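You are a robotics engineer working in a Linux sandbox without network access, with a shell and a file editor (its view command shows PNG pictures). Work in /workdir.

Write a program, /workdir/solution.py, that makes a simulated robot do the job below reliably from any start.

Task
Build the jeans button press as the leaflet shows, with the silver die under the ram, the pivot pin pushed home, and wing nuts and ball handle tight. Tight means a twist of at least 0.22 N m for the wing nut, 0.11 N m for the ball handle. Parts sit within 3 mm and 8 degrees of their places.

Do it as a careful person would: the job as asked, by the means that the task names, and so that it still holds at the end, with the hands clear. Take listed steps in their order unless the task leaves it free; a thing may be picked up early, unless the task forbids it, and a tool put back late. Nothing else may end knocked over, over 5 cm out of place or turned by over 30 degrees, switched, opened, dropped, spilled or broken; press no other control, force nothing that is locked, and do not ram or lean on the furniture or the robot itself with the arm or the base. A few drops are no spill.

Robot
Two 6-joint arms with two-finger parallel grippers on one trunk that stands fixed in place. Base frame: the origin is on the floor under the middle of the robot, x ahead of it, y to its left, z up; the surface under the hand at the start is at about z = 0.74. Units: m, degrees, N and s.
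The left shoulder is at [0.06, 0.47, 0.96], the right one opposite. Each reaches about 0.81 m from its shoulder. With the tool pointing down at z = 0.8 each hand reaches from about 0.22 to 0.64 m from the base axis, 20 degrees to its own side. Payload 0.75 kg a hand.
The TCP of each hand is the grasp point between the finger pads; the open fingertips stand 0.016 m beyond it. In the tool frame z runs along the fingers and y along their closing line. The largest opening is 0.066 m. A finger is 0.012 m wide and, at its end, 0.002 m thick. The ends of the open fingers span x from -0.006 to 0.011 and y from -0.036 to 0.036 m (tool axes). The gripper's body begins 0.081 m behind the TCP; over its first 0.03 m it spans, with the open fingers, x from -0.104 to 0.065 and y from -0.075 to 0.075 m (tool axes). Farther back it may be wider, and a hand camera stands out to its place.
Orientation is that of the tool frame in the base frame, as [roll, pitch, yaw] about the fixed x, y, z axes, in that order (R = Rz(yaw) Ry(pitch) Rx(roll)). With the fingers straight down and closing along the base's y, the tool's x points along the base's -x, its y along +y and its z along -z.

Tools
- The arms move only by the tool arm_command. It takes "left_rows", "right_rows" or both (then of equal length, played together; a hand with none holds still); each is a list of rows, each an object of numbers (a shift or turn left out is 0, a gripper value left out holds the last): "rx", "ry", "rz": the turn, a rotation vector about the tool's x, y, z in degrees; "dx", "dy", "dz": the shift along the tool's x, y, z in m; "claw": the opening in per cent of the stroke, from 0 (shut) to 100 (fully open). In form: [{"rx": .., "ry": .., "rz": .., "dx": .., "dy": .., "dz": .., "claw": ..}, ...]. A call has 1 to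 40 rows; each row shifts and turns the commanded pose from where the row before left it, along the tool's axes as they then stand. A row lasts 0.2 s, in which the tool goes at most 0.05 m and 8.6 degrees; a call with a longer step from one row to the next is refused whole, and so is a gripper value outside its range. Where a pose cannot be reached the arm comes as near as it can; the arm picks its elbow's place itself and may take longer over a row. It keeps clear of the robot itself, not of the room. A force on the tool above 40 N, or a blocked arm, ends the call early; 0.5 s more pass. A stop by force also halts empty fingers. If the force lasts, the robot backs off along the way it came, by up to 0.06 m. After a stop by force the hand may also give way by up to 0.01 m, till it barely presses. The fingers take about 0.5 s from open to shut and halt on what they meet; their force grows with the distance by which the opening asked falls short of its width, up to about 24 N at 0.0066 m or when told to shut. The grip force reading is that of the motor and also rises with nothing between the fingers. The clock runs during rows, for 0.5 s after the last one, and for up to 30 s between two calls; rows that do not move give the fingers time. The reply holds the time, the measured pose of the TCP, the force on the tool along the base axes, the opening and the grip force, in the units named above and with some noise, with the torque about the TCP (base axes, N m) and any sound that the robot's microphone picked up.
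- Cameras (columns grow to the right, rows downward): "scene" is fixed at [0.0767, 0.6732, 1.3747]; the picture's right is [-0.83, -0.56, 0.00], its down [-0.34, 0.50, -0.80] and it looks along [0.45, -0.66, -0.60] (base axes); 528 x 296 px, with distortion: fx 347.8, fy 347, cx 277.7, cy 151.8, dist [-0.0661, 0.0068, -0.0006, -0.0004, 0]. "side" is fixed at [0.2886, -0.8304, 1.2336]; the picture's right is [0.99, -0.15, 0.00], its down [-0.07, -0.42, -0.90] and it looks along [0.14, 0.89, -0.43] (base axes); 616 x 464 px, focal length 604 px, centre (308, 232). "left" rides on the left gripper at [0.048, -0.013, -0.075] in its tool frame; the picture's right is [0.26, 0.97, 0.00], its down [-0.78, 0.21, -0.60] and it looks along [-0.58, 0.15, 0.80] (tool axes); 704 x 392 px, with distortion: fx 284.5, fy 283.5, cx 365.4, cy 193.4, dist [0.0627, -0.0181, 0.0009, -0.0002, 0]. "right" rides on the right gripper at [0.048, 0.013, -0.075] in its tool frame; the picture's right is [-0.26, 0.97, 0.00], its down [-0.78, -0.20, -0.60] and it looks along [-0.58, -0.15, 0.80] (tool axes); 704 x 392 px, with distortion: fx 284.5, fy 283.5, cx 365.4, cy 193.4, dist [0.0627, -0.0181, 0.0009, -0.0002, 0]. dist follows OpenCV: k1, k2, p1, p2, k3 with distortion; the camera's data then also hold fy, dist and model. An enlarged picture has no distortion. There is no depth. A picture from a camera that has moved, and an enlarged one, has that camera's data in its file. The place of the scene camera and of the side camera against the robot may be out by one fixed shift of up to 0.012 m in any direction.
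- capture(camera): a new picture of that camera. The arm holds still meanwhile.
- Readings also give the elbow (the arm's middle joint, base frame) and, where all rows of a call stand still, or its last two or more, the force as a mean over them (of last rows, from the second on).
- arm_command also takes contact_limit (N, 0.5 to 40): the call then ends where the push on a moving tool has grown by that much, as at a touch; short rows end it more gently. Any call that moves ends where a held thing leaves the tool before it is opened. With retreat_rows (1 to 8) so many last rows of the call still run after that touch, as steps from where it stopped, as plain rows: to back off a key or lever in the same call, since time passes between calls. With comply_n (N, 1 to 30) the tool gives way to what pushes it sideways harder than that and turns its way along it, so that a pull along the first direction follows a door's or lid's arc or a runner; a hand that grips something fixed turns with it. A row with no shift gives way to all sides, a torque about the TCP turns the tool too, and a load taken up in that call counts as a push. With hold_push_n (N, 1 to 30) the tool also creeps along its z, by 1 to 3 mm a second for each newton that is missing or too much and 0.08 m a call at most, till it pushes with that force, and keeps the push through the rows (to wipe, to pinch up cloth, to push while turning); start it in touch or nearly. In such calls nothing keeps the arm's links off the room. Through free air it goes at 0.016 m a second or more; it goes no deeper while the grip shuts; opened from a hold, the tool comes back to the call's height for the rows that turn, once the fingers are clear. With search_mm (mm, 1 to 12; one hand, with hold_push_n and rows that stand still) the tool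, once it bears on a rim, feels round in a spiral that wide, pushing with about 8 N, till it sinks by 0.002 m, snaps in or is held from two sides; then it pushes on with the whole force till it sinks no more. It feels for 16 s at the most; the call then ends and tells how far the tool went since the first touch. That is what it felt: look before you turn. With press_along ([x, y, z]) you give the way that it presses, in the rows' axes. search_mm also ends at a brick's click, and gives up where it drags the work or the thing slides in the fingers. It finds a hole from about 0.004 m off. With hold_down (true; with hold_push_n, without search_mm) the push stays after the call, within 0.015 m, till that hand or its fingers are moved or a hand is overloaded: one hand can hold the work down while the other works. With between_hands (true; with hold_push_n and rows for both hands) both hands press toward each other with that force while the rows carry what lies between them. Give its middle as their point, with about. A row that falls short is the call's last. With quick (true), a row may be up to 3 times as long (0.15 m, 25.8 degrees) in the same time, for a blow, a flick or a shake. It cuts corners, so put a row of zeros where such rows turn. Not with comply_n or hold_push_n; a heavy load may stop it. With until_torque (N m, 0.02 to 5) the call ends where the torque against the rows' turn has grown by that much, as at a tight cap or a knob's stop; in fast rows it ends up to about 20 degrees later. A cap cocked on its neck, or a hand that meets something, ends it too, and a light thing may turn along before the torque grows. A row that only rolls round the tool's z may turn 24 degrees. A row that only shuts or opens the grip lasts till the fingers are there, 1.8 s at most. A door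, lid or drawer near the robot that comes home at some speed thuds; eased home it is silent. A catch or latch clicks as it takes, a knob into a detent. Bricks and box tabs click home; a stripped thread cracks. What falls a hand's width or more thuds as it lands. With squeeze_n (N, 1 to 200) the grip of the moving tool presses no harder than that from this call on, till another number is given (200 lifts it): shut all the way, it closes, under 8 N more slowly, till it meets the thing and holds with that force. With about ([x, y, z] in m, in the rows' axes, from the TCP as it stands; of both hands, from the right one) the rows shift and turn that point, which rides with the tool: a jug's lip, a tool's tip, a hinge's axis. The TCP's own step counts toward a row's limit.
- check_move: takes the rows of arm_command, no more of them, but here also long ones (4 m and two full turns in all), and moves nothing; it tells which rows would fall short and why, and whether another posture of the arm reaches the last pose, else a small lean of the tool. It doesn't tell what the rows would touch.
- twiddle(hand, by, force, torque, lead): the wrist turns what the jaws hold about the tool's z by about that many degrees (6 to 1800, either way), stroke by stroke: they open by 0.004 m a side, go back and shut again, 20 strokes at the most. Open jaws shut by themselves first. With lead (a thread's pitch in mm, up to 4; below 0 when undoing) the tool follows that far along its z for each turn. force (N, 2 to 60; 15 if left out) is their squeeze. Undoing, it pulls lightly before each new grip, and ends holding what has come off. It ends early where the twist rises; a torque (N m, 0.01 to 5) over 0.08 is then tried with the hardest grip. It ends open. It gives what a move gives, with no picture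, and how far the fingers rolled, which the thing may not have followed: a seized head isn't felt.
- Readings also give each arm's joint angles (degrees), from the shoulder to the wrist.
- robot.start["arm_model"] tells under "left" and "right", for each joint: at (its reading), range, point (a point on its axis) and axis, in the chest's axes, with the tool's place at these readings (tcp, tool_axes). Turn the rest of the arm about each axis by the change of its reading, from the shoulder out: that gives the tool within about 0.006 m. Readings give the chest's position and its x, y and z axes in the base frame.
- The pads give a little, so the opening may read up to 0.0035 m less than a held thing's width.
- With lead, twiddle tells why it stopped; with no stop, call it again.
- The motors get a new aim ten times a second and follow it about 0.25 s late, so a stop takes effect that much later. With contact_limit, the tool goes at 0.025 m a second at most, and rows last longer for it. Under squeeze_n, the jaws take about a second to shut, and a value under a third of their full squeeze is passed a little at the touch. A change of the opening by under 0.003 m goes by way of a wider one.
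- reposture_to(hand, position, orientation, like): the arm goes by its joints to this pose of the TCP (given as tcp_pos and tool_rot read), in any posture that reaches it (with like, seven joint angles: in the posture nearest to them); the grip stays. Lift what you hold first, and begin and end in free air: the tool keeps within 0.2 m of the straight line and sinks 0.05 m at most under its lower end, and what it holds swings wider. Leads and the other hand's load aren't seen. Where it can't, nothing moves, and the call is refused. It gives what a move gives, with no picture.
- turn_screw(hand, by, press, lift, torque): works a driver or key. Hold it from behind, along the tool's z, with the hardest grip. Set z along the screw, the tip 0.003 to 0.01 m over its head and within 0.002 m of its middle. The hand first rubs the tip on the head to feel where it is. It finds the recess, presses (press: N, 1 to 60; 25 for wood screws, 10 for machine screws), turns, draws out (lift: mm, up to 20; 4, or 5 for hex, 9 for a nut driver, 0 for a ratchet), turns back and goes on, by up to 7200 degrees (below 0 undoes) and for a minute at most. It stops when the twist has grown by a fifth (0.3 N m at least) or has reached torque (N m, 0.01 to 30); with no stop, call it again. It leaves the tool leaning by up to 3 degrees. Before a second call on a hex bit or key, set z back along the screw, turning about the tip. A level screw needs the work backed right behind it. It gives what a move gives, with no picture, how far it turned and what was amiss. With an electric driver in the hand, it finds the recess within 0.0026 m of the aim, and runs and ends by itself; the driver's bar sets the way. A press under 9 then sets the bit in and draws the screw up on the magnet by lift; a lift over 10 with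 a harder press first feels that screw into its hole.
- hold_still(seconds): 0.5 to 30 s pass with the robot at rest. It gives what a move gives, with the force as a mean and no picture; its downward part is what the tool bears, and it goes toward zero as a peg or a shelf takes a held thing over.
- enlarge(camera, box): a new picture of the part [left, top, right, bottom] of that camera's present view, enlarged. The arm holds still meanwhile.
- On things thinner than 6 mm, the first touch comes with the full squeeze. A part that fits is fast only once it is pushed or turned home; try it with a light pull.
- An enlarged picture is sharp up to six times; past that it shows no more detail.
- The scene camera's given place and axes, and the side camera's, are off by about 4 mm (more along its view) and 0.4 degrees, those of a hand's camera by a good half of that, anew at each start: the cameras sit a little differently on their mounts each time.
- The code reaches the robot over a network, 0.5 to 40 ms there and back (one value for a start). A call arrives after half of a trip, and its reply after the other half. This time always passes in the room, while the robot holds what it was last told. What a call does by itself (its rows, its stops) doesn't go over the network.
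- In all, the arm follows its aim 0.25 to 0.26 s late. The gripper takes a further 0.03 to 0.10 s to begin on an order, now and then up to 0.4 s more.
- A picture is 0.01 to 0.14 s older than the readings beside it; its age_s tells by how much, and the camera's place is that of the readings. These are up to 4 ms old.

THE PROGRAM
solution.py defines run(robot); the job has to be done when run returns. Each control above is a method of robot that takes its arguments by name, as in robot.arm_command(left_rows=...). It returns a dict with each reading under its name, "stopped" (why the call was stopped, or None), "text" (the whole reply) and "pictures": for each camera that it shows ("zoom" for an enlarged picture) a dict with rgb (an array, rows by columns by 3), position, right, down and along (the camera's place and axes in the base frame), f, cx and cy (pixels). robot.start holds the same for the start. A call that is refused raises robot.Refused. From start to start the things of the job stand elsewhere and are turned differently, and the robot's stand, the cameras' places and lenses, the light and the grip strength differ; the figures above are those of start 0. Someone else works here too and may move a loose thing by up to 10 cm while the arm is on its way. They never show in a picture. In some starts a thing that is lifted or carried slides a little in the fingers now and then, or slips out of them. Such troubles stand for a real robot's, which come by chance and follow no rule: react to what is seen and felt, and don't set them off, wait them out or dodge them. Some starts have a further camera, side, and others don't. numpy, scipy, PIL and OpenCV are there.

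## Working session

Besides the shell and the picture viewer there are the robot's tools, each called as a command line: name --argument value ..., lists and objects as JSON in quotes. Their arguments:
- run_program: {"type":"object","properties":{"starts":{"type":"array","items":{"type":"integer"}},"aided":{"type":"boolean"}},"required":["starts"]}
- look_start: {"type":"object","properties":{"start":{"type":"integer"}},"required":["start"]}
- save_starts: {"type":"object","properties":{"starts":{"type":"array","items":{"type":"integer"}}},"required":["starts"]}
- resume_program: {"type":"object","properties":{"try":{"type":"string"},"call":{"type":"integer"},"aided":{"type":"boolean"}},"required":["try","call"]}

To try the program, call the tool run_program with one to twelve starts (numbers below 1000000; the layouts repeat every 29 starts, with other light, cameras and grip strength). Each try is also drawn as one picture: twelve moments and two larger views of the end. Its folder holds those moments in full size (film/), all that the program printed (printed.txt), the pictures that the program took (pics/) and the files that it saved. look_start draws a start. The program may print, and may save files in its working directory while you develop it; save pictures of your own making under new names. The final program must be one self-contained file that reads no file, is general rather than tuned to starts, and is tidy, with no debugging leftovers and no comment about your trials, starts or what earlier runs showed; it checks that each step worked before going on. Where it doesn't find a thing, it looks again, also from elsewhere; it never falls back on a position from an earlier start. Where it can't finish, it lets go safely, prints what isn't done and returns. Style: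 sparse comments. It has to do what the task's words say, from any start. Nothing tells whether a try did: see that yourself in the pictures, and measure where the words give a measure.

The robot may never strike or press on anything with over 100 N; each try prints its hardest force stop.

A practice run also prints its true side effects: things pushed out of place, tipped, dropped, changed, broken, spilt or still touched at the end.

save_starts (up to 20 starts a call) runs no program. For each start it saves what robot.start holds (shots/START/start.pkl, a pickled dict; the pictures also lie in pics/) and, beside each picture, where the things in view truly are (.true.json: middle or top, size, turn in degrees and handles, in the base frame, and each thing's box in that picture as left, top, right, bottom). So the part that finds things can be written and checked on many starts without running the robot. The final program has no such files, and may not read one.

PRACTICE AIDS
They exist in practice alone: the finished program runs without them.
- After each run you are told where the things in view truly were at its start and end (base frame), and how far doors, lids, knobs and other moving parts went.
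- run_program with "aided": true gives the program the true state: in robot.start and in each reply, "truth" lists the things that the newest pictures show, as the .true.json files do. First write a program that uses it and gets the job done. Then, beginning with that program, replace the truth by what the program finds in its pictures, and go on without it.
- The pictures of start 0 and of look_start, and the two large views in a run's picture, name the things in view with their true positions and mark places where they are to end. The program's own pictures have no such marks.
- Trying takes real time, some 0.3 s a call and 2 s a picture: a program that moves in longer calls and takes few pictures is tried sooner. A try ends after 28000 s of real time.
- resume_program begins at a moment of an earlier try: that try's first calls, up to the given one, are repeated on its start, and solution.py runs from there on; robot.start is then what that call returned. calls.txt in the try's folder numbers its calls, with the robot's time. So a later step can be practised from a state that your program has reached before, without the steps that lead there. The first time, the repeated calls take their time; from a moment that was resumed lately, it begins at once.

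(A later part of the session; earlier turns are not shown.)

```bash
cd /workdir; sed -n 1,470p src/job.py
```

```text
PARK = (0.24, 0.52, 1.05)
# Where each hand looks to take in its side of the board: ahead of the base and outward from it, and the picture's spin.
SURVEY = ((-0.18, 0.34, 0), (-0.05, 0.38, 0), (0.1, 0.33, 0), (0.1, 0.07, 0), (-0.16, 0.04, 0), (-0.08, 0.12, 100), (-0.02, 0.2, -110))
HALVES = ((0.03, 0, 0.53, 0.5), (0.47, 0, 0.97, 0.5))
TIGHT = {'wing nut': 0.22, 'ball': 0.11}
LOOSE = ('lever', 'pin', 'ball')
PITCH, JOINT_DRAG = 0.001, 0.08


class Seat:
    """Where a part belongs on its target (mm), how deep it goes past the rim, and how far off it still finds its way in."""

    def __init__(self, kind, target, place, depth, capture, short=0.0, lead=(0, 0, 0), R=None):
        self.kind, self.target, self.local = kind, target, at(np.eye(4), *place, R)
        self.depth, self.capture, self.short, self.lead = depth / 1000, capture / 1000, short / 1000, np.divide(lead, 1000)
        self.twist = {'frame': 0.4, 'lever': 1.0, 'pin': 2.0}.get(kind, 6) * DEG
        self.slant = {'frame': 1.0, 'ram': 1.2, 'lever': 1.5}.get(kind, 2.5) * DEG

    @property
    def P(self):
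        return self.target.T @ self.local

    @property
    def way(self):
        return -self.P[:3, 2]

    def judge(self, stance, space):
        """What it costs that the camera cannot see the seat from this stance, or that a threaded part cannot be turned far."""
        rim = apply(stance.P, self.lead + UP * (self.depth - self.short + 0.001))
        cost = 1.5 * (self.target is space.scene.base and self.kind != 'frame' and space.scene.hidden(rim, space.arm.eye(stance.lifted)[:3, 3]))
        return cost + (0.3 * (12 - len(arc(space, stance.T, stance.q, stance.P, stance.opening, 12))) if self.kind in TIGHT else 0)

    def station(self, P):
        spins, out = 1 if SPINS.get(self.kind) == 1 else 24, P[:3, 2]
        return Station(shifted(P, out * self.short), out * (self.depth - self.short + 0.012), spins, 0.003, seat=self.judge)


class Mover:
    """Moves the two arms about the scene, one at a time."""

    def __init__(self, robot):
        self.robot, self.scene = robot, Scene()
        self.arms = [Arm(robot, side) for side in ('left', 'right')]
        base, frame, lever = self.scene.base, self.scene.frame, self.scene.lever
        seats = ([Seat('frame', base, (5, 13, 20), 19, 1.3)]
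                 + [Seat('washer', base, (x, 13, 29.9), 9.1, 1.6, 5.5) for x in (-80, 90)]
                 + [Seat('wing nut', base, (x, 13, 31.9), 7.1, 1.4, 5.5) for x in (-80, 90)]
                 + [Seat('silver die', frame, (-30, 0, 0.5), 9.4, 1.2), Seat('brass die', base, (-45, -35, 10.6), 9.4, 1.2),
                    Seat('black die', base, (15, -35, 10.6), 9.4, 1.2), Seat('spring', frame, (-30.2, 0, 109), 6, 1.8),
                    Seat('ram', frame, (-30.2, 0, 62), 73, 1.8), Seat('lever', frame, (-40.2, 0, 148.2), 21.8, 0.9, lead=(68, 0, 0)),
                    Seat('pin', frame, (28, 17.6, 158.2), 31, 1.4, 6, R=rot([math.pi / 2, 0, 0])),
                    Seat('ball', lever, (-72, 0, 7.7), 8.3, 1.4, 6.7)])
        for part, seat in zip(self.scene.parts, seats):
            part.seat = seat

    def space(self, arm, *but):
        return Space(self.scene, arm, self.scene.points(*but))

    def go(self, arm, q, **options):
        part, G = arm.held or (None, None)
        space = self.space(arm, part)
        if not arm.in_step:
            arm.resync()
        path = q is not None and (arm.heavy and space.carry(arm.q, q, arm.hold, G) or space.route(arm.q, q, arm.width, part and (part.shape, G)))
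        if not path:
            stash(noway=(arm.side, arm.q, q, arm.width, part and (part.kind, G)), errors=arm.errors, parts=[(p.kind, p.T) for p in self.scene.things(part)])
            raise Setback('no free way')
        note('go', arm.side, len(path), np.degrees(q))
        arm.parked = False
        arm.drive(path, pace=0.025 if part else 0.04, corners=len(path) < 12, **options)
        if np.abs(arm.q - q).max() > 8 * DEG:
            raise Setback('the arm did not get there')

    def parking(self, arm):
        return arm.ik(pose(tool_axes(0.3 * arm.sign, 0), np.multiply(PARK, (1, arm.sign, 1))))

    def use(self, arm):
        """Parks every other arm."""
        for other in self.arms:
            if other is not arm and not other.parked:
                self.go(other, self.parking(other))
                other.parked = True

    def widest(self, arm, poses, least, *but):
        """The widest useful opening that is free at these poses."""
        space = self.space(arm, *but)
        need = min([0.004] + [space.gap(T, least) - 0.0003 for T in poses])
        for opening in np.minimum(least + np.array([0.014, 0.009, 0.004]), STROKE):
            if min(space.gap(T, opening) for T in poses) > need:
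                return opening
        return least

    def reach(self, arm, T, entry):
        """Brings the fingers along their own line to T."""
        for back, pace in ((entry - 0.014, 0.012), (0.014, 0.008), (0.002, 0.005)):
            arm.slide(shifted(T, -T[:3, 2] * back), pace=pace)
            if back > 0.01 and not arm.settle(shifted(T, -T[:3, 2] * back), 0.0035 if back > 0.015 else 0.002):
                break
        else:
            arm.settle(T)
        if np.linalg.norm(arm.miss(T, TIP)[0]) > 0.0035:
            raise Setback('something is in the way')

    def withdraw(self, arm, distance=0.04):
        """Draws the fingers back along their own line, or else upward."""
        T = arm.tool
        for way, share in itertools.product((-T[:3, 2], unit(UP - T[:3, 2]), UP), (1, 0.6)):
            path = arm.line(shifted(T, way * distance * share))
            if path:
                return arm.drive(path, pace=0.012)
        arm.drive([arm.q - (0, distance / 0.5, 0, 0, 0, 0)], pace=0.012)


class Lookout(Mover):
    """Finds things and measures where they are."""

    def survey(self):
        """Calibrates both arms over the board, and finds the base and all the parts."""
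        scene, shift = self.scene, self.wander()
        for arm in self.arms:
            arm.resync()
            arm.drive([self.parking(arm)], opening=STROKE)
            arm.parked = True
        pictures = [*self.robot.start['pictures'].values(), self.robot.capture(camera='scene')['pictures']['scene']]
        scene.base.T = spot_base([View(picture) for picture in pictures])
        scene.board.T = scene.holders.T = pose(None, scene.base.T[:3, 3])
        views, bases = [], []
        for arm in self.arms:
            own = self.scan(arm, shift)
            arm.calibrate(own)
            bases.append(find_base([arm.locate(view) for view in own if view.dist.any()]))
            views += own
        arm.shift(*np.round((bases[0] - bases[1])[:2, 3] / GRID) * GRID)
        views = [view.arm.locate(view) for view in views]
        scene.base.T = bases[0]
        scene.board.T = scene.holders.T = find_board([view for view in views if view.dist.any()], bases[0][:3, 3])
        self.seek(views)
        for one, other in (scene.parts[1:3], scene.parts[3:5]):
            if one.T is None or other.T is not None and (one.centre - other.centre) @ scene.base.T[:3, 0] > 0:
                one.T, other.T = other.T, one.T

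    def wander(self):
        """A new shift for the places from which the board is scanned."""
        self.scans = getattr(self, 'scans', -1) + 1
        return min(self.scans, 1) * 0.05 * rot_z(2.4 * self.scans)[:, 1]

    def scan(self, arm, shift):
        """Pictures of this arm's side of the board."""
        self.use(arm)
        views, space = [], self.space(arm)
        for x, y, spin in SURVEY:
            point = self.scene.board.T[:3, 3] + shift + (x, y * arm.sign, 0)
            for slant, yaw, distance in itertools.product((12, 20, 28, 36, 44), (0, 15, 30), (0.31, 0.35, 0.39)):
                T = arm.facing(point, distance, -yaw * DEG * arm.sign, slant * DEG, spin * DEG * arm.sign)
                q = arm.ik(T, reach=0.58)
                if q is not None and T[2, 3] > 0.97 and T[0, 3] > 0.18 and min(space.gap(T, STROKE), space.forearm(q)) > 0.012:
                    self.go(arm, q, rest=True, opening=STROKE)
                    whole = arm.look()
                    views += [whole] + [arm.enlarged(np.multiply(box, (whole.w, whole.h) * 2)) for box in HALVES]
                    break
        return views

    def viewers(self, point, count):
        """Brings one arm after another to see the point, each time from a new side."""
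        options, rays = [], []
        for arm, slant, yaw, distance, spin in itertools.product(self.arms, (15, 30, 42, 55), range(0, 360, 30), (0.25, 0.32), (0, 90, -90)):
            T = arm.facing(point, distance, yaw * DEG, slant * DEG, spin * DEG)
            if T[2, 3] > 0.9 and T[0, 3] > 0.2 and T[1, 3] * arm.sign > -0.25:
                options.append((float(strain(arm, T)) + abs(slant - 35) / 40 + 5 * distance, arm, T, unit(arm.eye(T)[:3, 3] - point)))
        spaces = {arm: self.space(arm) for arm in self.arms}
        for _ in range(count):
            options.sort(key=lambda option: option[0] + 0.3 * option[1].parked + sum(12 * max(option[3] @ ray - 0.7, 0) for ray in rays))
            for cost, arm, T, ray in options:
                q = arm.solve(T)[0]
                if cost < 6 and min(spaces[arm].gap(T, STROKE), spaces[arm].forearm(q)) > 0.015 and not self.scene.hidden(point + ray * 0.035, point + ray * 0.25):
                    rays.append(ray)
                    self.use(arm)
                    self.go(arm, q, rest=True, opening=STROKE)
                    yield arm
                    break

    def seek(self, views=()):
        """Finds the parts that are missing or in doubt: in the pictures at hand, by a closer look, then all over the board."""
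        scene, views, seen, spots = self.scene, list(views), [], []
        for turn in range(5):
            doubtful = [part for part in scene.parts if part.doubtful and all(math.dist(part.centre[:2], other[:2]) > 0.04 for other in seen)]
            places, fresh = [part.centre for part in doubtful] + spots, len(views)
            if doubtful and not turn:
                self.use(None)
            for part in doubtful:
                part.T, part.doubtful = None, False
            missing = [part for part in scene.parts if part.T is None]
            if not missing:
                break
            for place in places:
                if all(math.dist(place[:2], other[:2]) > 0.04 for other in seen):
                    seen.append(np.r_[place[:2], scene.support(place) + 0.01])
                    for arm in self.viewers(seen[-1], 2):
                        views += filter(None, (arm.look(), arm.zoom(seen[-1:], 0.1)))
            if len(views) == fresh and (turn or not views):
                shift = self.wander()
                views += [view for arm in self.arms for view in self.scan(arm, shift)]
            for part in missing:
                if part.kind in TINTS:
                    part.T = find_tinted(scene, views, part)
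            spots = Search(scene, [view for view in views if not view.dist.any()]).find([part for part in missing if part.kind not in TINTS])
            note('seek', turn, len(views), 'missing', [p.kind for p in scene.parts if p.T is None], 'doubtful', [p.kind for p in scene.parts if p.doubtful], len(spots))
        for part in scene.parts:
            part.doubtful = False

    def seek_press(self):
        base = self.scene.base
        T = find_base([arm.look() for arm in self.viewers(base.centre + UP * 0.01, 3)])
        self.scene.move(base, T if T[:3, 0] @ base.T[:3, 0] > 0 else T @ pose(rot_z(math.pi)))
        base.doubtful = False

    def blockers(self, part, eye, T):
        found, ray = [], apply(T, part.shape.middle) - eye
        for other in self.scene.things(part):
            share = np.clip((other.centre - eye) @ ray / (ray @ ray), 0, 1)
            if np.linalg.norm(other.centre - eye - share * ray) < other.shape.radius + part.shape.radius:
                found.append((other.shape, other.T, -0.0002))
        return found

    def refit(self, arm, part, prior, reach, starts=(), enough=0.6):
        """Fits a part in a new close picture, from its last pose and if need be from others; returns as fit_shape does."""
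        view = arm.zoom(apply(part.T, part.shape.corners), 0.012)
        if view is None:
            return part.T, 0.0, 0
        blockers = self.blockers(part, view.T[:3, 3], part.T)
        fits = [fit_shape([view], part.shape, part.T, prior, reach, blockers)]
        if fits[0][1] < enough:
            fits += [fit_shape([view], part.shape, T, prior, reach, blockers) for T in starts]
        T, share, count = max(fits, key=lambda fit: fit[1] * fit[2] / (fit[2] + 15))
        note('  fit', part.kind, (apply(T, part.shape.middle) - part.centre) * 1e3, np.degrees(rotvec(T[:3, :3] @ part.T[:3, :3].T)), share, count, len(fits))
        stash(kind=part.kind, T0=part.T, T=T, views=[(view.T, view.n)])
        return T, share, count

    def verify(self, arm, part):
        """Measures a loose part from near by, and tells whether it is still there."""
        tilt = 1.5 if part.kind in ('frame', 'lever', 'ram', 'pin') else 0.4
        starts = [shifted(part.T, rot_z(k * math.pi / 3)[:, 0] * 0.007) for k in range(6)]
        T, share, count = self.refit(arm, part, leeway((3, 3, 0.4 + tilt / 2), (tilt, tilt, 8)), 0.005, starts, 0.52)
        part.doubtful = share < 0.47
        if not part.doubtful:
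            part.T = T
        return not part.doubtful

    def gauge(self, arm):
        """Measures how the part sits in the fingers."""
        (part, G), centre = arm.held, arm.hold.centre
        view = arm.zoom(apply(arm.tool @ G, part.shape.corners), 0.008)
        if view is None or arm.width < arm.hold.width - 0.006:
            raise Setback('the %s has slipped' % part.kind)
        due, axes = view.tool @ G, view.tool[:3, :3]
        blockers, prior = self.blockers(part, view.T[:3, 3], due), leeway((1, 0.3, 0.7), (1, 1.5, 1), axes)
        if len(edge_points(view, part.shape, due, blockers, 260)[0]) < 0.7 * len(edge_points(view, part.shape, due, (), 260)[0]):
            note('  gauge: hidden')
            return

        def tried(pivot, x, z, spin=0):
            start = shifted(turned(due @ pose(rot_z(spin * DEG)), apply(due, centre), axes[:, 1] * pivot * DEG), axes @ (x, 0, z) / 1000)
            T, share, _ = fit_shape([view], part.shape, start, prior, 0.003, blockers, pivot=centre)
            return share - 0.008 * abs(pivot) ** 0.8 - 0.01 * math.hypot(x, z), share, T

        fits = [tried(pivot, 0, 0, spin) for pivot in (0, -8, 8) for spin in range(0, 60, 6 if part.kind == 'pin' else 60)]
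        if max(fit[1] for fit in fits) < 0.6:
            fits += [tried(*start) for start in itertools.product(range(-36, 37, 9), (-5, 0, 5), (-5, 0, 5, 10))]
        _, share, T = max(fits, key=lambda fit: fit[0])
        note('  gauge', part.kind, (apply(T, centre) - apply(due, centre)) @ axes * 1e3, np.degrees(rotvec(T[:3, :3] @ due[:3, :3].T)) @ axes, share, len(fits))
        stash(kind=part.kind, T0=due, T=T, views=[(view.T, view.n)])
        if share < 0.35:
            raise Setback('the %s cannot be made out in the fingers' % part.kind)
        part.T, arm.held = T, (part, inv(view.tool) @ T)

    def aim(self, arm, target, point):
        """Measures where the press, and the target on it, lie as this arm sees them near that point."""
        scene, base = self.scene, self.scene.base
        views = [view for view in (arm.look(), arm.zoom([point], 0.03)) if view]
        scene.move(base, matched(pose(None, (*base.T[:2, 3], BOARD_Z)), base.T))
        if scene.frame.built:
            scene.move(scene.frame, scene.frame.seat.P)
        built = [base] + [part for part in scene.parts if part.built]
        fixed = [part for part in built if part.kind not in LOOSE and part.kind != 'wing nut']
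        shape, pivot = joined([(part.shape, inv(base.T) @ part.T) for part in fixed]), apply(inv(base.T), point)
        blockers = [(arm.held[0].shape, views[0].tool @ arm.held[1], 0.0005)] if arm.held else []
        blockers += [(part.shape, part.T, 0.001) for part in built if part not in fixed]

        def tried(x, y, yaw):
            T = turned(at(base.T, x, y, 0), point, UP * yaw * DEG)
            T = fit_shape(views[:1], shape, T, leeway((4, 4, 1.2), (0.3, 0.3, 2)), 0.007, blockers, 500, pivot)[0]
            return fit_shape(views, shape, T, leeway((1, 1, 0.7), (0.2, 0.2, 1)), 0.0015, blockers, 500, pivot)

        fits = [tried(0, 0, 0)]
        if fits[0][1] < 0.6 and fits[0][2] >= 60:
            fits += [tried(*start) for start in ((9, 0, 0), (-9, 0, 0), (0, 9, 0), (0, -9, 0), (0, 0, 4), (0, 0, -4))]
        T, share, count = max(fits, key=lambda fit: fit[1] * fit[2] / (fit[2] + 30))
        note('  aim', (apply(T, pivot) - point) * 1e3, np.degrees(rotvec(T[:3, :3] @ base.T[:3, :3].T)), share, count, len(fits))
        if count >= 60 and share > 0.4:
            scene.move(base, T)
        elif count >= 200:
            base.doubtful = True
            raise Setback('the press is not where it was')
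        blockers = blockers[:bool(arm.held)] + [(part.shape, part.T, -0.0002 if part in fixed else 0.001) for part in built if part is not target]
        pivot = apply(inv(target.T), apply(base.T, pivot))
        if target is scene.lever:
            T, share, count = self.fit_lever(views, blockers, pivot)
        else:
            T, share, count = fit_shape(views, target.shape, target.T, leeway(0.4, (0.15, 0.15, 0.4)), 0.001, blockers, 500, pivot)
        note('  aim', target.kind, (apply(T, pivot) - apply(target.T, pivot)) * 1e3, np.degrees(rotvec(T[:3, :3] @ target.T[:3, :3].T)), share, count)
        stash(kind=target.kind, T0=target.T, T=T, views=[(v.T, v.n) for v in views])
        if share > 0.4:
            scene.move(target, T)

    def fit_lever(self, views, blockers, pivot):
        """The lever's pose in the fork, where it has some play."""
        seat, fits = self.scene.lever.seat, []
        prior, hole = leeway((2.5, 4, 1.2), (1, 1, 1.5), seat.P[:3, :3]), apply(seat.P, seat.lead + UP * 0.01)
        for yaw, along in itertools.product((0, -1.5, 1.5, -3, 3), (0, -3, 3)):
            start = turned(at(seat.P, along, 0, 0), hole, UP * yaw * DEG)
            fits.append(fit_shape(views, SHAPES['lever'], start, prior, 0.003, blockers, 400, pivot, seat.P))
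        return max(fits, key=lambda fit: fit[1])

    def confirm(self, arm, part):
        """Makes sure by sight that the part sits where it was put on its seat."""
        seat, local = part.seat, inv(part.seat.P) @ part.T
        starts = [(0, 0, 0, rot_z(spin * DEG)) for spin in range(20, 180, 20) if part.kind == 'wing nut'] + [(0, 0, 5)]
        for k, arm in enumerate(itertools.chain([arm, arm], self.viewers(part.centre, 2))):
            if k:
                self.aim(arm, seat.target, part.centre)
            part.T = seat.P @ local
            T, share, count = self.refit(arm, part, leeway(1.5, (1, 1, 4)), 0.003, [at(part.T, *start) for start in starts], 0.5)
            if count >= 45 and share > 0.45:
                off, part.T = np.linalg.norm(apply(T, part.shape.middle) - part.centre), T
                if off < 0.0035:
                    return
                if k > 1:
                    raise Setback('the %s is not quite in its place' % part.kind)
        part.doubtful = True
        raise Setback('the %s is not in its place' % part.kind)


class Handler(Lookout):
    """Picks parts up, and puts them down or in."""

    def pick(self, part, stance):
        hold, arm = stance.hold, stance.hold.arm
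        part.failed.append(hold)
        self.use(arm)
        self.go(arm, stance.q_entry)
        arm.jaws(self.widest(arm, [between(stance.T, stance.entry, k / 2) for k in range(3)], stance.opening, part))
        before = part.T
        if not self.verify(arm, part):
            part.failed.pop()
            raise Setback('the %s is not where it was' % part.kind)
        if part.kind not in SPINS:
            part.T = matched(part.T, before)
        P, part.doubtful = part.T @ inv(before) @ stance.P, True
        T = P @ inv(hold.G)
        self.reach(arm, T, hold.entry)
        if hold.grip[3] < 1:
            arm.slide(shifted(T, -UP * 0.003), pace=0.003, free=False)
            arm.resync()
        arm.jaws(0, 10 if part.kind == 'washer' else 200)
        note('  width', arm.width * 1e3, 'of', hold.width * 1e3, 'off', apply(inv(T), arm.tool[:3, 3]) * 1e3)
        if not hold.width - 0.005 < arm.width < hold.width + 0.003:
            raise Setback('missed the ' + part.kind)
        lying = part.T if part.kind == 'lever' else matched(part.T, P)
        slip = apply(inv(arm.tool) @ lying, hold.centre) - apply(hold.G, hold.centre)
        arm.held, arm.hold, arm.stance = (part, shifted(hold.G, slip * (1, 0, 1))), hold, stance
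        self.lift(arm, stance.rise)
        self.gauge(arm)

    def lift(self, arm, rise):
        if arm.heavy:
            path = [arm.turned_to(arm.q[:3] - (0, 0, share * rise[2] / Chain.FORE), arm.tool[:3, :3], arm.q) for share in (0.2, 0.4, 0.6, 0.8, 1)]
            arm.drive([q for q in path if q is not None] or [arm.q], free=False)
        else:
            arm.slide(shifted(arm.tool, rise), pace=0.008)

    def hover(self, arm, T, way):
        """Brings the tool to a little before T, so that it comes on from there."""
        gap = (T[:3, 3] - arm.tool[:3, 3]) @ way
        if arm.heavy:
            return self.lift(arm, UP * (0.013 - gap)) if gap < 0.008 else None
        if gap < 0.011:
            arm.slide(shifted(arm.tool, way * (gap - 0.016)), pace=0.006)
        arm.slide(shifted(T, -way * (0.009 if abs(way[2]) > 0.5 else 0.006)), pace=0.004)

    def probe(self, arm, seat, P):
        """Feeds the held part toward P, its pose at the rim; returns whether it went in, and where it met the rim."""
        way, G = seat.way, arm.held[1]
        T, point = P @ inv(G), apply(G, seat.lead)
        self.hover(arm, T, way)
        side = np.linalg.svd([way])[2][1:]
        stalls, fixes, met, trace = 0, 0, None, []
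        for _ in range(60):
            shift, turn = arm.miss(T, point)
            swing = arm.levers(point)[:3, 1]
            swung = unit(swing) @ way > 0.8
            line = unit(swing) if swung else way
            gap = shift @ way
            aside = shift - line * gap / (line @ way)
            trace.append('%.1f/%.1f' % (np.linalg.norm(aside) * 1e3, gap * 1e3))
            if stalls < 3 and (gap > -0.001 or met is None):
                met = way * gap - shift
            if gap < -0.0025 or stalls > (5 if seat.kind in TIGHT and gap < -0.0004 else 8):
                break
            askew = abs(turn[2]) > seat.twist or np.linalg.norm(turn[:2]) > seat.slant
            care = weights(0.3, 0.5 * seat.slant / DEG, line, 2.5, 0.6 * seat.twist / DEG)
            if gap > 0.0015 and fixes < 14 and (askew or np.linalg.norm(aside) > 0.0006 + 0.1 * max(gap - 0.004, 0)):
                arm.nudge(aside + line * min(gap - 0.004, 0), turn, point, care)
                fixes += 1
                trace[-1] += 'T'
                continue
            push = np.eye(6)[1] * 0.0018 / np.linalg.norm(swing)
            if stalls > 2:
                sway = 0.002 * np.array([math.cos(2.4 * stalls), math.sin(2.4 * stalls)]) @ side + shift - way * gap
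                J = arm.levers(point)[:3] * (1, not swung, not swung, 1, 1, 0)
                arm.step(J.T @ np.linalg.solve(J @ J.T + 1e-3 * np.eye(3), sway + way * 0.0018 * (not swung)) + push * swung, False)
                trace[-1] += 'W'
            elif swung:
                arm.step(push, gap > 0.003, 0.7)
            else:
                care = weights(0.4, 0.6 * seat.slant / DEG, way, 0.7, 0.6 * seat.twist / DEG)
                arm.nudge(aside * (gap > 0) + way * 0.0025, turn * (gap > 0), point, care, gap > 0.003)
            gain = gap - arm.miss(T, point)[0] @ way
            stalls = stalls + 1 if stalls > 2 or (gap < 0.0025 and gain < 0.0004) else 0
        note('  probe', ' '.join(trace), 'met', met * 1e3, 'turn', np.degrees(turn))
        return (-0.0048 < gap < 0.0018 if seat.kind in TIGHT else gap < -0.0025), met

    def feed(self, arm, part):
        """Feeds the held part in past the rim, trying nearby places till it goes in; returns its pose when home."""
        seat = part.seat
        side = np.linalg.svd([seat.way])[2][1:]
        spots = np.stack(np.meshgrid(*[np.arange(-12, 13) * 0.0003] * 2), -1).reshape(-1, 2)
        chance = (1 + np.sum(spots ** 2, 1) / 0.001 ** 2) ** -2.5

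        def caught(place):
            return np.exp(-(np.linalg.norm(spots - place, axis=-1) / seat.capture) ** 4)

        for _ in range(7):
            self.gauge(arm)
            self.aim(arm, seat.target, apply(seat.P, seat.lead) - seat.way * seat.depth)
            way, G = seat.way, arm.held[1]
            P = seat.P if SPINS.get(part.kind) == 1 else matched(seat.P, arm.tool @ G)
            T = shifted(P, -way * seat.short) @ inv(G)
            if arm.ik(T, arm.q) is None or self.space(arm, part).gap(T, arm.width) < -0.002:
                raise Setback('the %s has shifted too far in the fingers' % part.kind)
            offset = spots[np.argmax(caught(spots[:, None]) @ chance)] @ side
            inside, met = self.probe(arm, seat, shifted(P, offset - way * seat.depth))
            home = shifted(P, (offset + met) / 2)
            if inside and (part.kind not in TIGHT or self.start_thread(arm, part, home)):
                return home
            chance *= 1 - 0.8 * caught(side @ (offset + met))
            self.hover(arm, shifted(P, -way * (seat.depth + 0.006)) @ inv(G), way)
        raise Setback('the %s does not go in' % part.kind)

    def start_thread(self, arm, part, P):
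        """Turns the held part on its stud as far as the arm can, with a light push; returns whether the thread has caught."""
        now = arm.tool @ arm.held[1]
        S = matched(shifted(P, UP * (now[2, 3] - P[2, 3] - 0.0015)), now)
        path = arc(self.space(arm, part), S @ inv(arm.held[1]), arm.q, S, arm.stance.opening, 24)
        note('  start thread', len(path) * 6)
        if path:
            arm.drive(path, pace=0.014, free=False)
        return self.threaded(arm, part)
```

```bash
cd /workdir; sed -n 470,884p src/job.py
```

```text
    def threaded(self, arm, part):
        """Pulls lightly: a part on its thread stays where it is, or brings the lever along."""
        T, lever = arm.tool, self.scene.lever
        arm.slide(shifted(T, UP * 0.008), pace=0.004, free=False)
        rise = arm.tool[2, 3] - T[2, 3]
        note('  pull', rise * 1e3)
        if part.kind == 'ball' and rise > 0.0035:
            views, hole = [arm.look()], apply(lever.T, lever.seat.lead + UP * 0.01)
            blockers = [(part.shape, views[0].tool @ arm.held[1], 0.001), (self.scene.frame.shape, self.scene.frame.T, 0)]
            shares = [fit_shape(views, lever.shape, turned(lever.T, hole, lever.T[:3, 1] * lift / 0.14), leeway(0.5, 0.2), 0.001, blockers)[1]
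                      for lift in (0, rise)]
            note('  lever', np.array(shares) * 100)
            rise *= shares[0] > shares[1]
        if rise < 0.0035:
            arm.slide(T, pace=0.004, free=False)
        return rise < 0.0035

    def press(self, arm, P, way, lead, beyond, patience=2):
        """Moves the held part on toward P till it is there or stuck; returns how far it is short."""
        T, point, stalls, trace = P @ inv(arm.held[1]), apply(arm.held[1], lead), 0, []
        side = np.linalg.svd([way])[2][1:]
        for _ in range(50):
            shift, turn = arm.miss(T, point)
            gap = shift @ way
            trace.append('%.1f/%.1f' % (np.linalg.norm(shift - way * gap) * 1e3, gap * 1e3))
            if gap < 0.0005 - beyond or stalls > (1 if gap < 0.0015 else 2 if gap < 0.0025 else patience):
                break
            sway = 0.003 * (stalls > 2) * np.array([math.cos(2.4 * stalls), math.sin(2.4 * stalls)]) @ side
            arm.nudge(0.5 * (shift - way * gap) + sway + way * np.clip(0.6 * gap, 0.0018, 0.005 if stalls < 2 else 0.003), 0.5 * turn,
                      point, weights(0.5, 1, way, 0.7, 2), False, 0.75)
            stalls = stalls + 1 if gap - arm.miss(T, point)[0] @ way < 0.0004 else 0
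        note('  press', ' '.join(trace), 'turn', np.degrees(turn))
        return gap

    def release(self, arm):
        part, G = arm.held
        T = arm.tool
        opening = self.widest(arm, [T, shifted(T, -T[:3, 2] * 0.02)], arm.stance.opening, part)
        part.T, part.doubtful, arm.held = T @ G, True, None
        arm.resync()
        arm.jaws(opening)
        note('  let go', (arm.tool[:3, 3] - T[:3, 3]) * 1e3, opening * 1e3)
        self.withdraw(arm, arm.hold.entry)

    def put_down(self, part, stance):
        arm = stance.hold.arm
        arm.stance = stance
        self.go(arm, stance.q_over)
        with contextlib.suppress(Setback):
            self.gauge(arm)
        G = arm.held[1]
        P = stance.P if part.kind in SPINS else matched(stance.P, arm.tool @ G)
        T = P @ inv(G)
        if arm.line(T) is None or self.space(arm, part).gap(T, arm.width) < -0.002:
            T = shifted(stance.T, UP * (apply(stance.P, part.shape.corners)[:, 2].min() - apply(stance.T @ G, part.shape.corners)[:, 2].min()))
        self.hover(arm, T, -UP)
        self.press(arm, T @ G, -UP, stance.hold.centre, 0.001)
        self.release(arm)
        part.T = P
        if not self.verify(arm, part):
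            raise Setback('the %s has not stayed as it was put down' % part.kind)

    def fetch(self, part):
        """Brings the part to just before its seat; returns the arm."""
        for _ in range(5):
            pick, put, last = plan_transfer(self.scene, self.arms, part, part.seat.station(part.seat.P))
            self.pick(part, pick)
            if last:
                put.hold.arm.stance = put
                self.go(put.hold.arm, put.q_over)
                return put.hold.arm
            self.put_down(part, put)
            part.failed.pop()
        raise Setback('no way to bring the %s to its place' % part.kind)

    def insert(self, part):
        seat, arm = part.seat, self.fetch(part)
        P = shifted(self.feed(arm, part), -seat.way * seat.short)
        if part.kind == 'pin':
            arm.slide(P @ inv(arm.held[1]), pace=0.004, free=False)
        if part.kind not in TIGHT:
            lead = seat.lead if part.kind in ('frame', 'lever') else arm.hold.centre
            gap = self.press(arm, P, seat.way, lead, 0 if seat.short else 0.0015, 2 if part.kind == 'pin' else 8)
            if gap > (0.015 if part.kind == 'pin' else 0.003):
                raise Setback('the %s is stuck' % part.kind)
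        self.leave_seated(arm, part)

    def leave_seated(self, arm, part):
        seat, held = part.seat, arm.tool @ arm.held[1]
        self.release(arm)
        part.T, part.doubtful = seat.P if SPINS.get(part.kind) == 1 else matched(seat.P, held), False
        if part.kind in TIGHT or part.kind == 'pin':
            part.T = shifted(part.T, -seat.way * seat.short)
        if part.kind != 'pin':
            self.confirm(arm, part)
        part.built = True
        tell(part.kind)

    def stage(self):
        """Moves parts out from where the press will stand in the way of the hands."""
        goals = {self.scene.base: self.scene.base.T}
        for part in self.scene.parts:
            P = goals[part.seat.target] @ part.seat.local
            if len(goals) > 1 and part.T is not None:
                coming = np.vstack([apply(T, other.shape.skin) for other, T in goals.items()][1:])
                move = plan_transfer(self.scene, self.arms, part, part.seat.station(P), coming)
                if move:
                    note('=== staging', part.kind)
                    self.pick(part, move[0])
                    self.put_down(part, move[1])
                    part.failed.pop()
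            goals[part] = P

    def let_go(self):
        """After a setback: puts down what is held and gets the fingers clear."""
        for arm in self.arms:
            if arm.parked:
                continue
            arm.resync()
            if arm.held:
                arm.jaws(0)
                part, G = arm.held
                part.T, part.doubtful = arm.tool @ G, True
                if arm.width > 0.001:
                    self.set_aside(arm, part)
                    continue
                arm.held = None
            if self.space(arm).gap(arm.tool, arm.width) < 0.015:
                arm.jaws(self.widest(arm, [arm.tool], arm.width + 0.008 * (arm.width > 0.001)))
                self.withdraw(arm)

    def set_aside(self, arm, part):
        stance = arm.stance
        way, off = unit(stance.rise), stance.P[:3, 3] + stance.rise - part.T[:3, 3]
        if off @ way > 0 and np.linalg.norm(np.cross(off, way)) < 0.03:
            if part.kind in TIGHT and np.linalg.norm(part.T[:3, 3] - part.seat.P[:3, 3]) < 0.01 and self.threaded(arm, part):
                return self.leave_seated(arm, part)
            self.lift(arm, way * (off @ way))
        self.put_down(part, plan_put(self.scene, part, arm.hold))


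class Builder(Handler):
    """Builds the press."""

    def axis(self, part):
        return pose(part.seat.P[:3, :3], part.T[:3, 3])

    def watch(self, arm, part, reach=0.005):
        """Measures a part on its stud."""
        seat, nut = part.seat, part.kind == 'wing nut'
        starts = [at(part.T, 0, 0, 0, rot_z(spin * DEG)) for spin in range(15, 180, 15) if nut]
        starts += [matched(at(seat.P, 0, y, z), part.T) for y in ((0,) if nut else (0, -5, 5)) for z in (0, 3, 6)]
        T, share, count = self.refit(arm, part, leeway((2, 2, 1), (0.4, 0.4, 12)), reach, starts, 0.62 if nut else 0.5)
        if share > 0.38:
            part.T = matched(pose(seat.P[:3, :3], T[:3, 3]), T)
            note('  watch: off', (T[:3, 3] - seat.P[:3, 3]) * 1e3)
        elif count >= 45:
            part.built = False
            self.confirm(arm, part)
            part.built = True
            raise Setback('the %s was not to be seen from the hand that turns it' % part.kind)

    def come_to(self, arm, part, q, opening):
        """Brings an arm near a part on its stud, and measures that part from there."""
        self.use(arm)
        self.go(arm, q)
        arm.jaws(opening)
        self.aim(arm, part.seat.target, part.centre)
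        self.watch(arm, part, 0.005 if part.kind == 'wing nut' else 0.008)

    def enter(self, ball, orbit, spin):
        """Brings the open fingers round the ball."""
        arm, T = orbit.arm, orbit.pose(self.axis(ball), spin)
        self.come_to(arm, ball, arm.solve(shifted(T, -T[:3, 2] * 0.035), orbit.joints(self.axis(ball), spin))[0], orbit.hold.width + SLACK)
        self.reach(arm, orbit.pose(self.axis(ball), spin), 0.035)

    def grip(self, orbit):
        orbit.arm.jaws(0)
        if abs(orbit.arm.width - orbit.hold.width) > 0.004:
            raise Setback('missed the ball')

    def tighten(self, turner, S, spin, goal):
        """Turns on in small steps till the twist is reached or the stroke ends; returns the spin and the greatest steady twist."""
        arm, twists = turner.arm, [0.0, 0.0]
        while spin > turner.low and min(twists[-2:]) < goal and len(twists) < (30 if max(twists[-3:]) > 0.14 else 14):
            before, spin = turner.joints(S, spin), spin - (1 if twists[-1] >= goal else 4) * DEG
            q = turner.joints(S, spin)
            low, high = arm.band(q)
            arm.order(q + np.where(np.abs(q - before) < 0.1 * DEG, (low + high) / 2, np.where(q > before, high, low)))
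            twists.append(turner.twist)
        note('  twists', ' '.join('%.2f' % t for t in twists[2:]), 'width', arm.width * 1e3, 'miss', (arm.fk(turner.joints(S, spin)) - arm.tool)[:3, 3] * 1e3)
        arm.resync()
        return spin, max(map(min, zip(twists, twists[1:])))

    def screw_nut(self, nut):
        """Runs a wing nut down its stud by half turns, and tightens it."""
        fork = plan_fork([self.space(arm, nut) for arm in self.arms], nut.seat.P, nut.forks)
        nut.forks.append(fork)
        arm, goal, spin = fork.arm, 0.03 + 1.45 * TIGHT[nut.kind], fork.high - 90 * DEG
        note('  fork', arm.side, fork.tilt / DEG, fork.yaw / DEG, fork.high / DEG, fork.price)
        T = fork.pose(nut.T, spin, PASSING)
        self.come_to(arm, nut, arm.solve(shifted(T, -T[:3, 2] * 0.035))[0], PASSING)
        self.reach(arm, fork.pose(nut.T, spin, PASSING), 0.035)
        for count in range(20):
            S, wings = nut.T, math.atan2(nut.T[1, 0], nut.T[0, 0])
            start, far = fork.start(wings), count and S[2, 3] - nut.seat.P[2, 3] > 0.002 and nut.turns < 4
            arm.drive(fork.way(S, spin, start, PASSING), pace=0.08, free=False, quick=True)
            note('   back', arm.miss(fork.pose(S, start, PASSING), fork.point(PASSING))[0] * 1e3)
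            arm.settle(fork.pose(S, start, PASSING), 0.002, fork.point(PASSING), 4)
            arm.jaws(DRIVING)
            width = arm.width
            try:
                arm.drive(fork.way(S, start, fork.low, DRIVING), pace=0.08 if far else 0.03, free=False, until_torque=0.12, quick=bool(far))
                spin, twist, stiff = fork.low, fork.twist, fork.twist > 0.14
            except Halted:
                spin, twist, stiff = fork.spin, fork.twist, True
            note('  stroke', count, 'far' if far else '', 'from', (fork.high - start) / DEG, 'by', (start - spin) / DEG, 'twist %.2f' % twist, 'width', width * 1e3, arm.width * 1e3,
                 'miss', arm.miss(fork.pose(S, spin, DRIVING), fork.point(DRIVING))[0] * 1e3)
            if stiff:
                spin, twist = self.tighten(fork, S, spin, goal)
            turn = max(start + 15 * DEG - LAG - spin, 0)
            nut.turns += turn / (2 * math.pi)
            nut.T = at(S, 0, 0, -np.clip((S - nut.seat.P)[2, 3], 0, PITCH * turn / (2 * math.pi)) * 1000, rot_z(-turn))
            arm.drive(fork.way(S, spin, spin + 20 * DEG, PASSING), pace=0.03, free=False)
            spin += 20 * DEG
            arm.jaws(PASSING)
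            if stiff or count % 4 == 0:
                self.aim(arm, nut.seat.target, nut.centre)
                self.watch(arm, nut)
                tell(nut.kind)
            if stiff and twist >= goal and (nut.turns > 5.2 or (nut.T - nut.seat.P)[2, 3] < 0.0015):
                return self.withdraw(arm, 0.035)
        raise Setback('the wing nut does not get tight')

    def screw_ball(self, ball):
        """Runs the ball down its stud stroke by stroke, and tightens it."""
        choices = orbits([self.space(arm, ball) for arm in self.arms], ball.seat.P)
        orbit = max(choices, key=lambda orbit: min((orbit.high - orbit.low) / DEG, 240) - 20 * orbit.price
                    - 40 * sum(orbit.hold.resembles(other) for other in ball.failed))
        ball.failed.append(orbit.hold)
        note('  orbit', orbit.hold.arm.side, orbit.hold.pitch / DEG, orbit.hold.flip, (orbit.high - orbit.low) / DEG, orbit.price)
        arm = orbit.arm
        self.enter(ball, orbit, orbit.high)
        skews, idle, stiff, firm = [], [JOINT_DRAG], False, 0
        while ball.turns < 14:
            S, drag = self.axis(ball), np.median(idle[-7:])
            arm.settle(orbit.pose(S, orbit.high), 0.0013, tries=4)
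            self.grip(orbit)
            if stiff:
                spin, twist = self.tighten(orbit, S, orbit.high, drag + 1.7 * TIGHT[ball.kind])
                arm.jaws(orbit.hold.width + SLACK)
                firm = firm + 1 if twist > drag + 1.3 * TIGHT[ball.kind] else 0
                if firm > 2 or firm and twist >= drag + 1.7 * TIGHT[ball.kind] and ball.turns > 5.5:
                    return self.withdraw(arm, 0.035)
            else:
                spin, twist = self.run_down(orbit, S, np.mean(skews or [np.zeros(3)], 0))
            note('  stroke', ball.turns, 'stiff' if stiff else '', 'by', (orbit.high - spin) / DEG, 'twist %.2f' % twist, 'drag %.2f' % drag, 'miss', arm.miss(orbit.pose(S, spin), TIP)[0] * 1e3)
            ball.turns += max(orbit.high - spin, 0.1) / (2 * math.pi)
            stiff = twist > drag + 0.1
            idle += [twist] * (not stiff)
            gauging = len(skews) < 2 and spin == orbit.low
            if gauging:
                self.watch(arm, ball)
            last = self.axis(ball)
            arm.drive(orbit.way(last, spin, orbit.high), pace=0.03)
            self.watch(arm, ball)
            if gauging:
                skews.append((last - self.axis(ball))[:3, 3] * (1, 1, 0))
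            tell(ball.kind)
        raise Setback('the ball does not get tight')

    def run_down(self, orbit, S, skew):
        """One quick stroke, at whose end the arm sees the axis shifted by skew; returns the spin and the twist at its end."""
        arm = orbit.hold.arm
        try:
            arm.drive(orbit.way(S, orbit.high, orbit.low, skew), pace=0.03, free=False, until_torque=0.15)
            spin, twist = orbit.low, orbit.twist
        except Halted:
            arm.resync()
            M = inv(S) @ arm.tool @ orbit.hold.G
            spin, twist = orbit.high + 0.3 - (orbit.high + 0.3 - math.atan2(M[1, 0], M[0, 0])) % (2 * math.pi), 1.0
        arm.jaws(orbit.hold.width + SLACK)
        return spin, twist

    def measure_pin(self, pin, arm):
        """How far the pin stands out from home, as seen from this arm's pose or else from another."""
        seat, frame = pin.seat, self.scene.frame
        for arm in itertools.chain([arm] if arm else [], self.viewers(apply(seat.P, (0, 0, 0.045)), 3)):
            self.aim(arm, frame, apply(seat.P, (0, 0, 0.03)))
            view = arm.zoom(apply(seat.P, [(0, 0, 0.02), (0, 0, 0.08)]), 0.015)
            T, share = fit_pin(view, seat.P, self.blockers(pin, view.T[:3, 3], seat.P)) if view else (None, 0)
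            if share > 0.45:
                pin.T = T
                short = (apply(inv(seat.P) @ T, (0, 0, 0.041)) - (0, 0, 0.041))
                note('  pin', short * 1e3, share)
                tell('pin', 'lever')
                return short[2]
            note('  pin not seen', share)
        pin.built, pin.doubtful = False, True
        raise Setback('the pin is not in the fork')

    def push_home(self, pin):
        """Pushes the pin on with the fingertips, then squeezes its head toward the far cheek, which puts no load on the press."""
        frame, arm, home = self.scene.frame, next((arm for arm in self.arms if not arm.parked), None), False
        for _ in range(6):
            short = self.measure_pin(pin, arm)
            if home and short < 0.0025:
                return
            pinch = short < 0.0125
            arm, local, q = plan_pin([self.space(arm, pin) for arm in self.arms], frame.T, pinch, max(short, 0))
            self.use(arm)
            self.go(arm, q)
            arm.jaws(STROKE if pinch else 0, 200 if pinch else 10)
            self.aim(arm, frame, apply(frame.T, local[:3, 3]))
            T, way = frame.T @ local, pin.seat.way
            if pinch:
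                self.reach(arm, shifted(T, -way * short / 2), 0.04)
                arm.jaws(0.046 + short / 2)
                arm.slide(T, pace=0.003, free=False)
                arm.jaws(0.039)
                note('  pinch', arm.width * 1e3)
                home = 0.0443 < arm.width < 0.0475
                arm.resync()
                arm.jaws(0.058)
            else:
                self.reach(arm, shifted(T, -way * (short + 0.005)), 0.04)
                arm.slide(shifted(T, -way * 0.003), pace=0.003, free=False)
                note('  shove', arm.miss(T, TIP)[0] * 1e3)
                arm.slide(shifted(arm.tool, -way * 0.008), pace=0.004)
            self.withdraw(arm)
        raise Setback('the pin does not go home')

    def centre_lever(self, ball):
        """Sets the lever straight in its fork, where turning the ball has left it to one side."""
        lever = self.scene.lever
        for turn in range(3):
            for arm in self.viewers(apply(lever.T, (0, 0, 0.02)), 1):
                self.aim(arm, lever, apply(lever.T, (-0.04, 0, 0.01)))
            off = apply(inv(lever.seat.P) @ lever.T, (-0.072, 0, 0))[1]
            note('  lever off', off * 1e3)
            tell('lever', 'ball', 'pin')
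            if abs(off) < 0.002 or turn == 2:
                return arm
            orbit = min(orbits([self.space(arm, ball) for arm in self.arms], ball.seat.P), key=lambda orbit: orbit.price)
            arm, spin = orbit.arm, (orbit.high + orbit.low) / 2
            self.enter(ball, orbit, spin)
            T = orbit.pose(self.axis(ball), spin)
            self.grip(orbit)
            arm.settle(shifted(T, -lever.seat.P[:3, 1] * off), 0.0006, tries=6)
            arm.resync()
            arm.jaws(orbit.hold.width + SLACK)
            self.withdraw(arm, 0.035)

    def mount(self, part):
        """One step of the leaflet, from however far it has got."""
        if part.T is None:
            self.seek()
        if part.T is None:
            raise Setback('the %s is not to be found' % part.kind)
        if not part.built:
            self.insert(part)
            checkpoint(self, '%din' % self.scene.parts.index(part))
        if part.kind == 'wing nut':
            self.screw_nut(part)
        elif part.kind == 'pin':
            self.push_home(part)
        elif part.kind == 'ball':
            self.screw_ball(part)

    def look_over(self):
        pin, ball = self.scene.parts[-2:]
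        if self.measure_pin(pin, self.centre_lever(ball)) > 0.0025:
            self.push_home(pin)

    def persist(self, step, *arguments):
        """Carries a step out, taking it up again after each setback; returns whether it worked."""
        for attempt in range(7):
            try:
                if attempt and step != self.survey:
                    self.let_go()
                    if self.scene.base.doubtful:
                        self.seek_press()
                    if any(part.doubtful for part in self.scene.parts):
                        self.seek()
                step(*arguments)
                return True
            except Exception as trouble:
                print('setback:', trouble)
                blame(trouble)
        return False

    def finish(self):
        """Leaves the hands empty and clear."""
        for _ in range(3):
                if any(arm.held or not arm.in_step for arm in self.arms):
                    self.let_go()
                return self.use(None)
            for arm in self.arms:
                    if not arm.parked:
                        self.withdraw(arm)

    def build(self):
        """Does the job; returns what is left undone."""
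        undone = list(self.scene.parts)
        if self.persist(self.survey):
            checkpoint(self, 'survey')
            self.persist(self.stage)
            while undone and self.persist(self.mount, undone[0]):
                undone.pop(0)
        checked = not undone and self.persist(self.look_over)
        self.finish()
        return [part.kind for part in undone] + ['the last check'] * (not checked)
```

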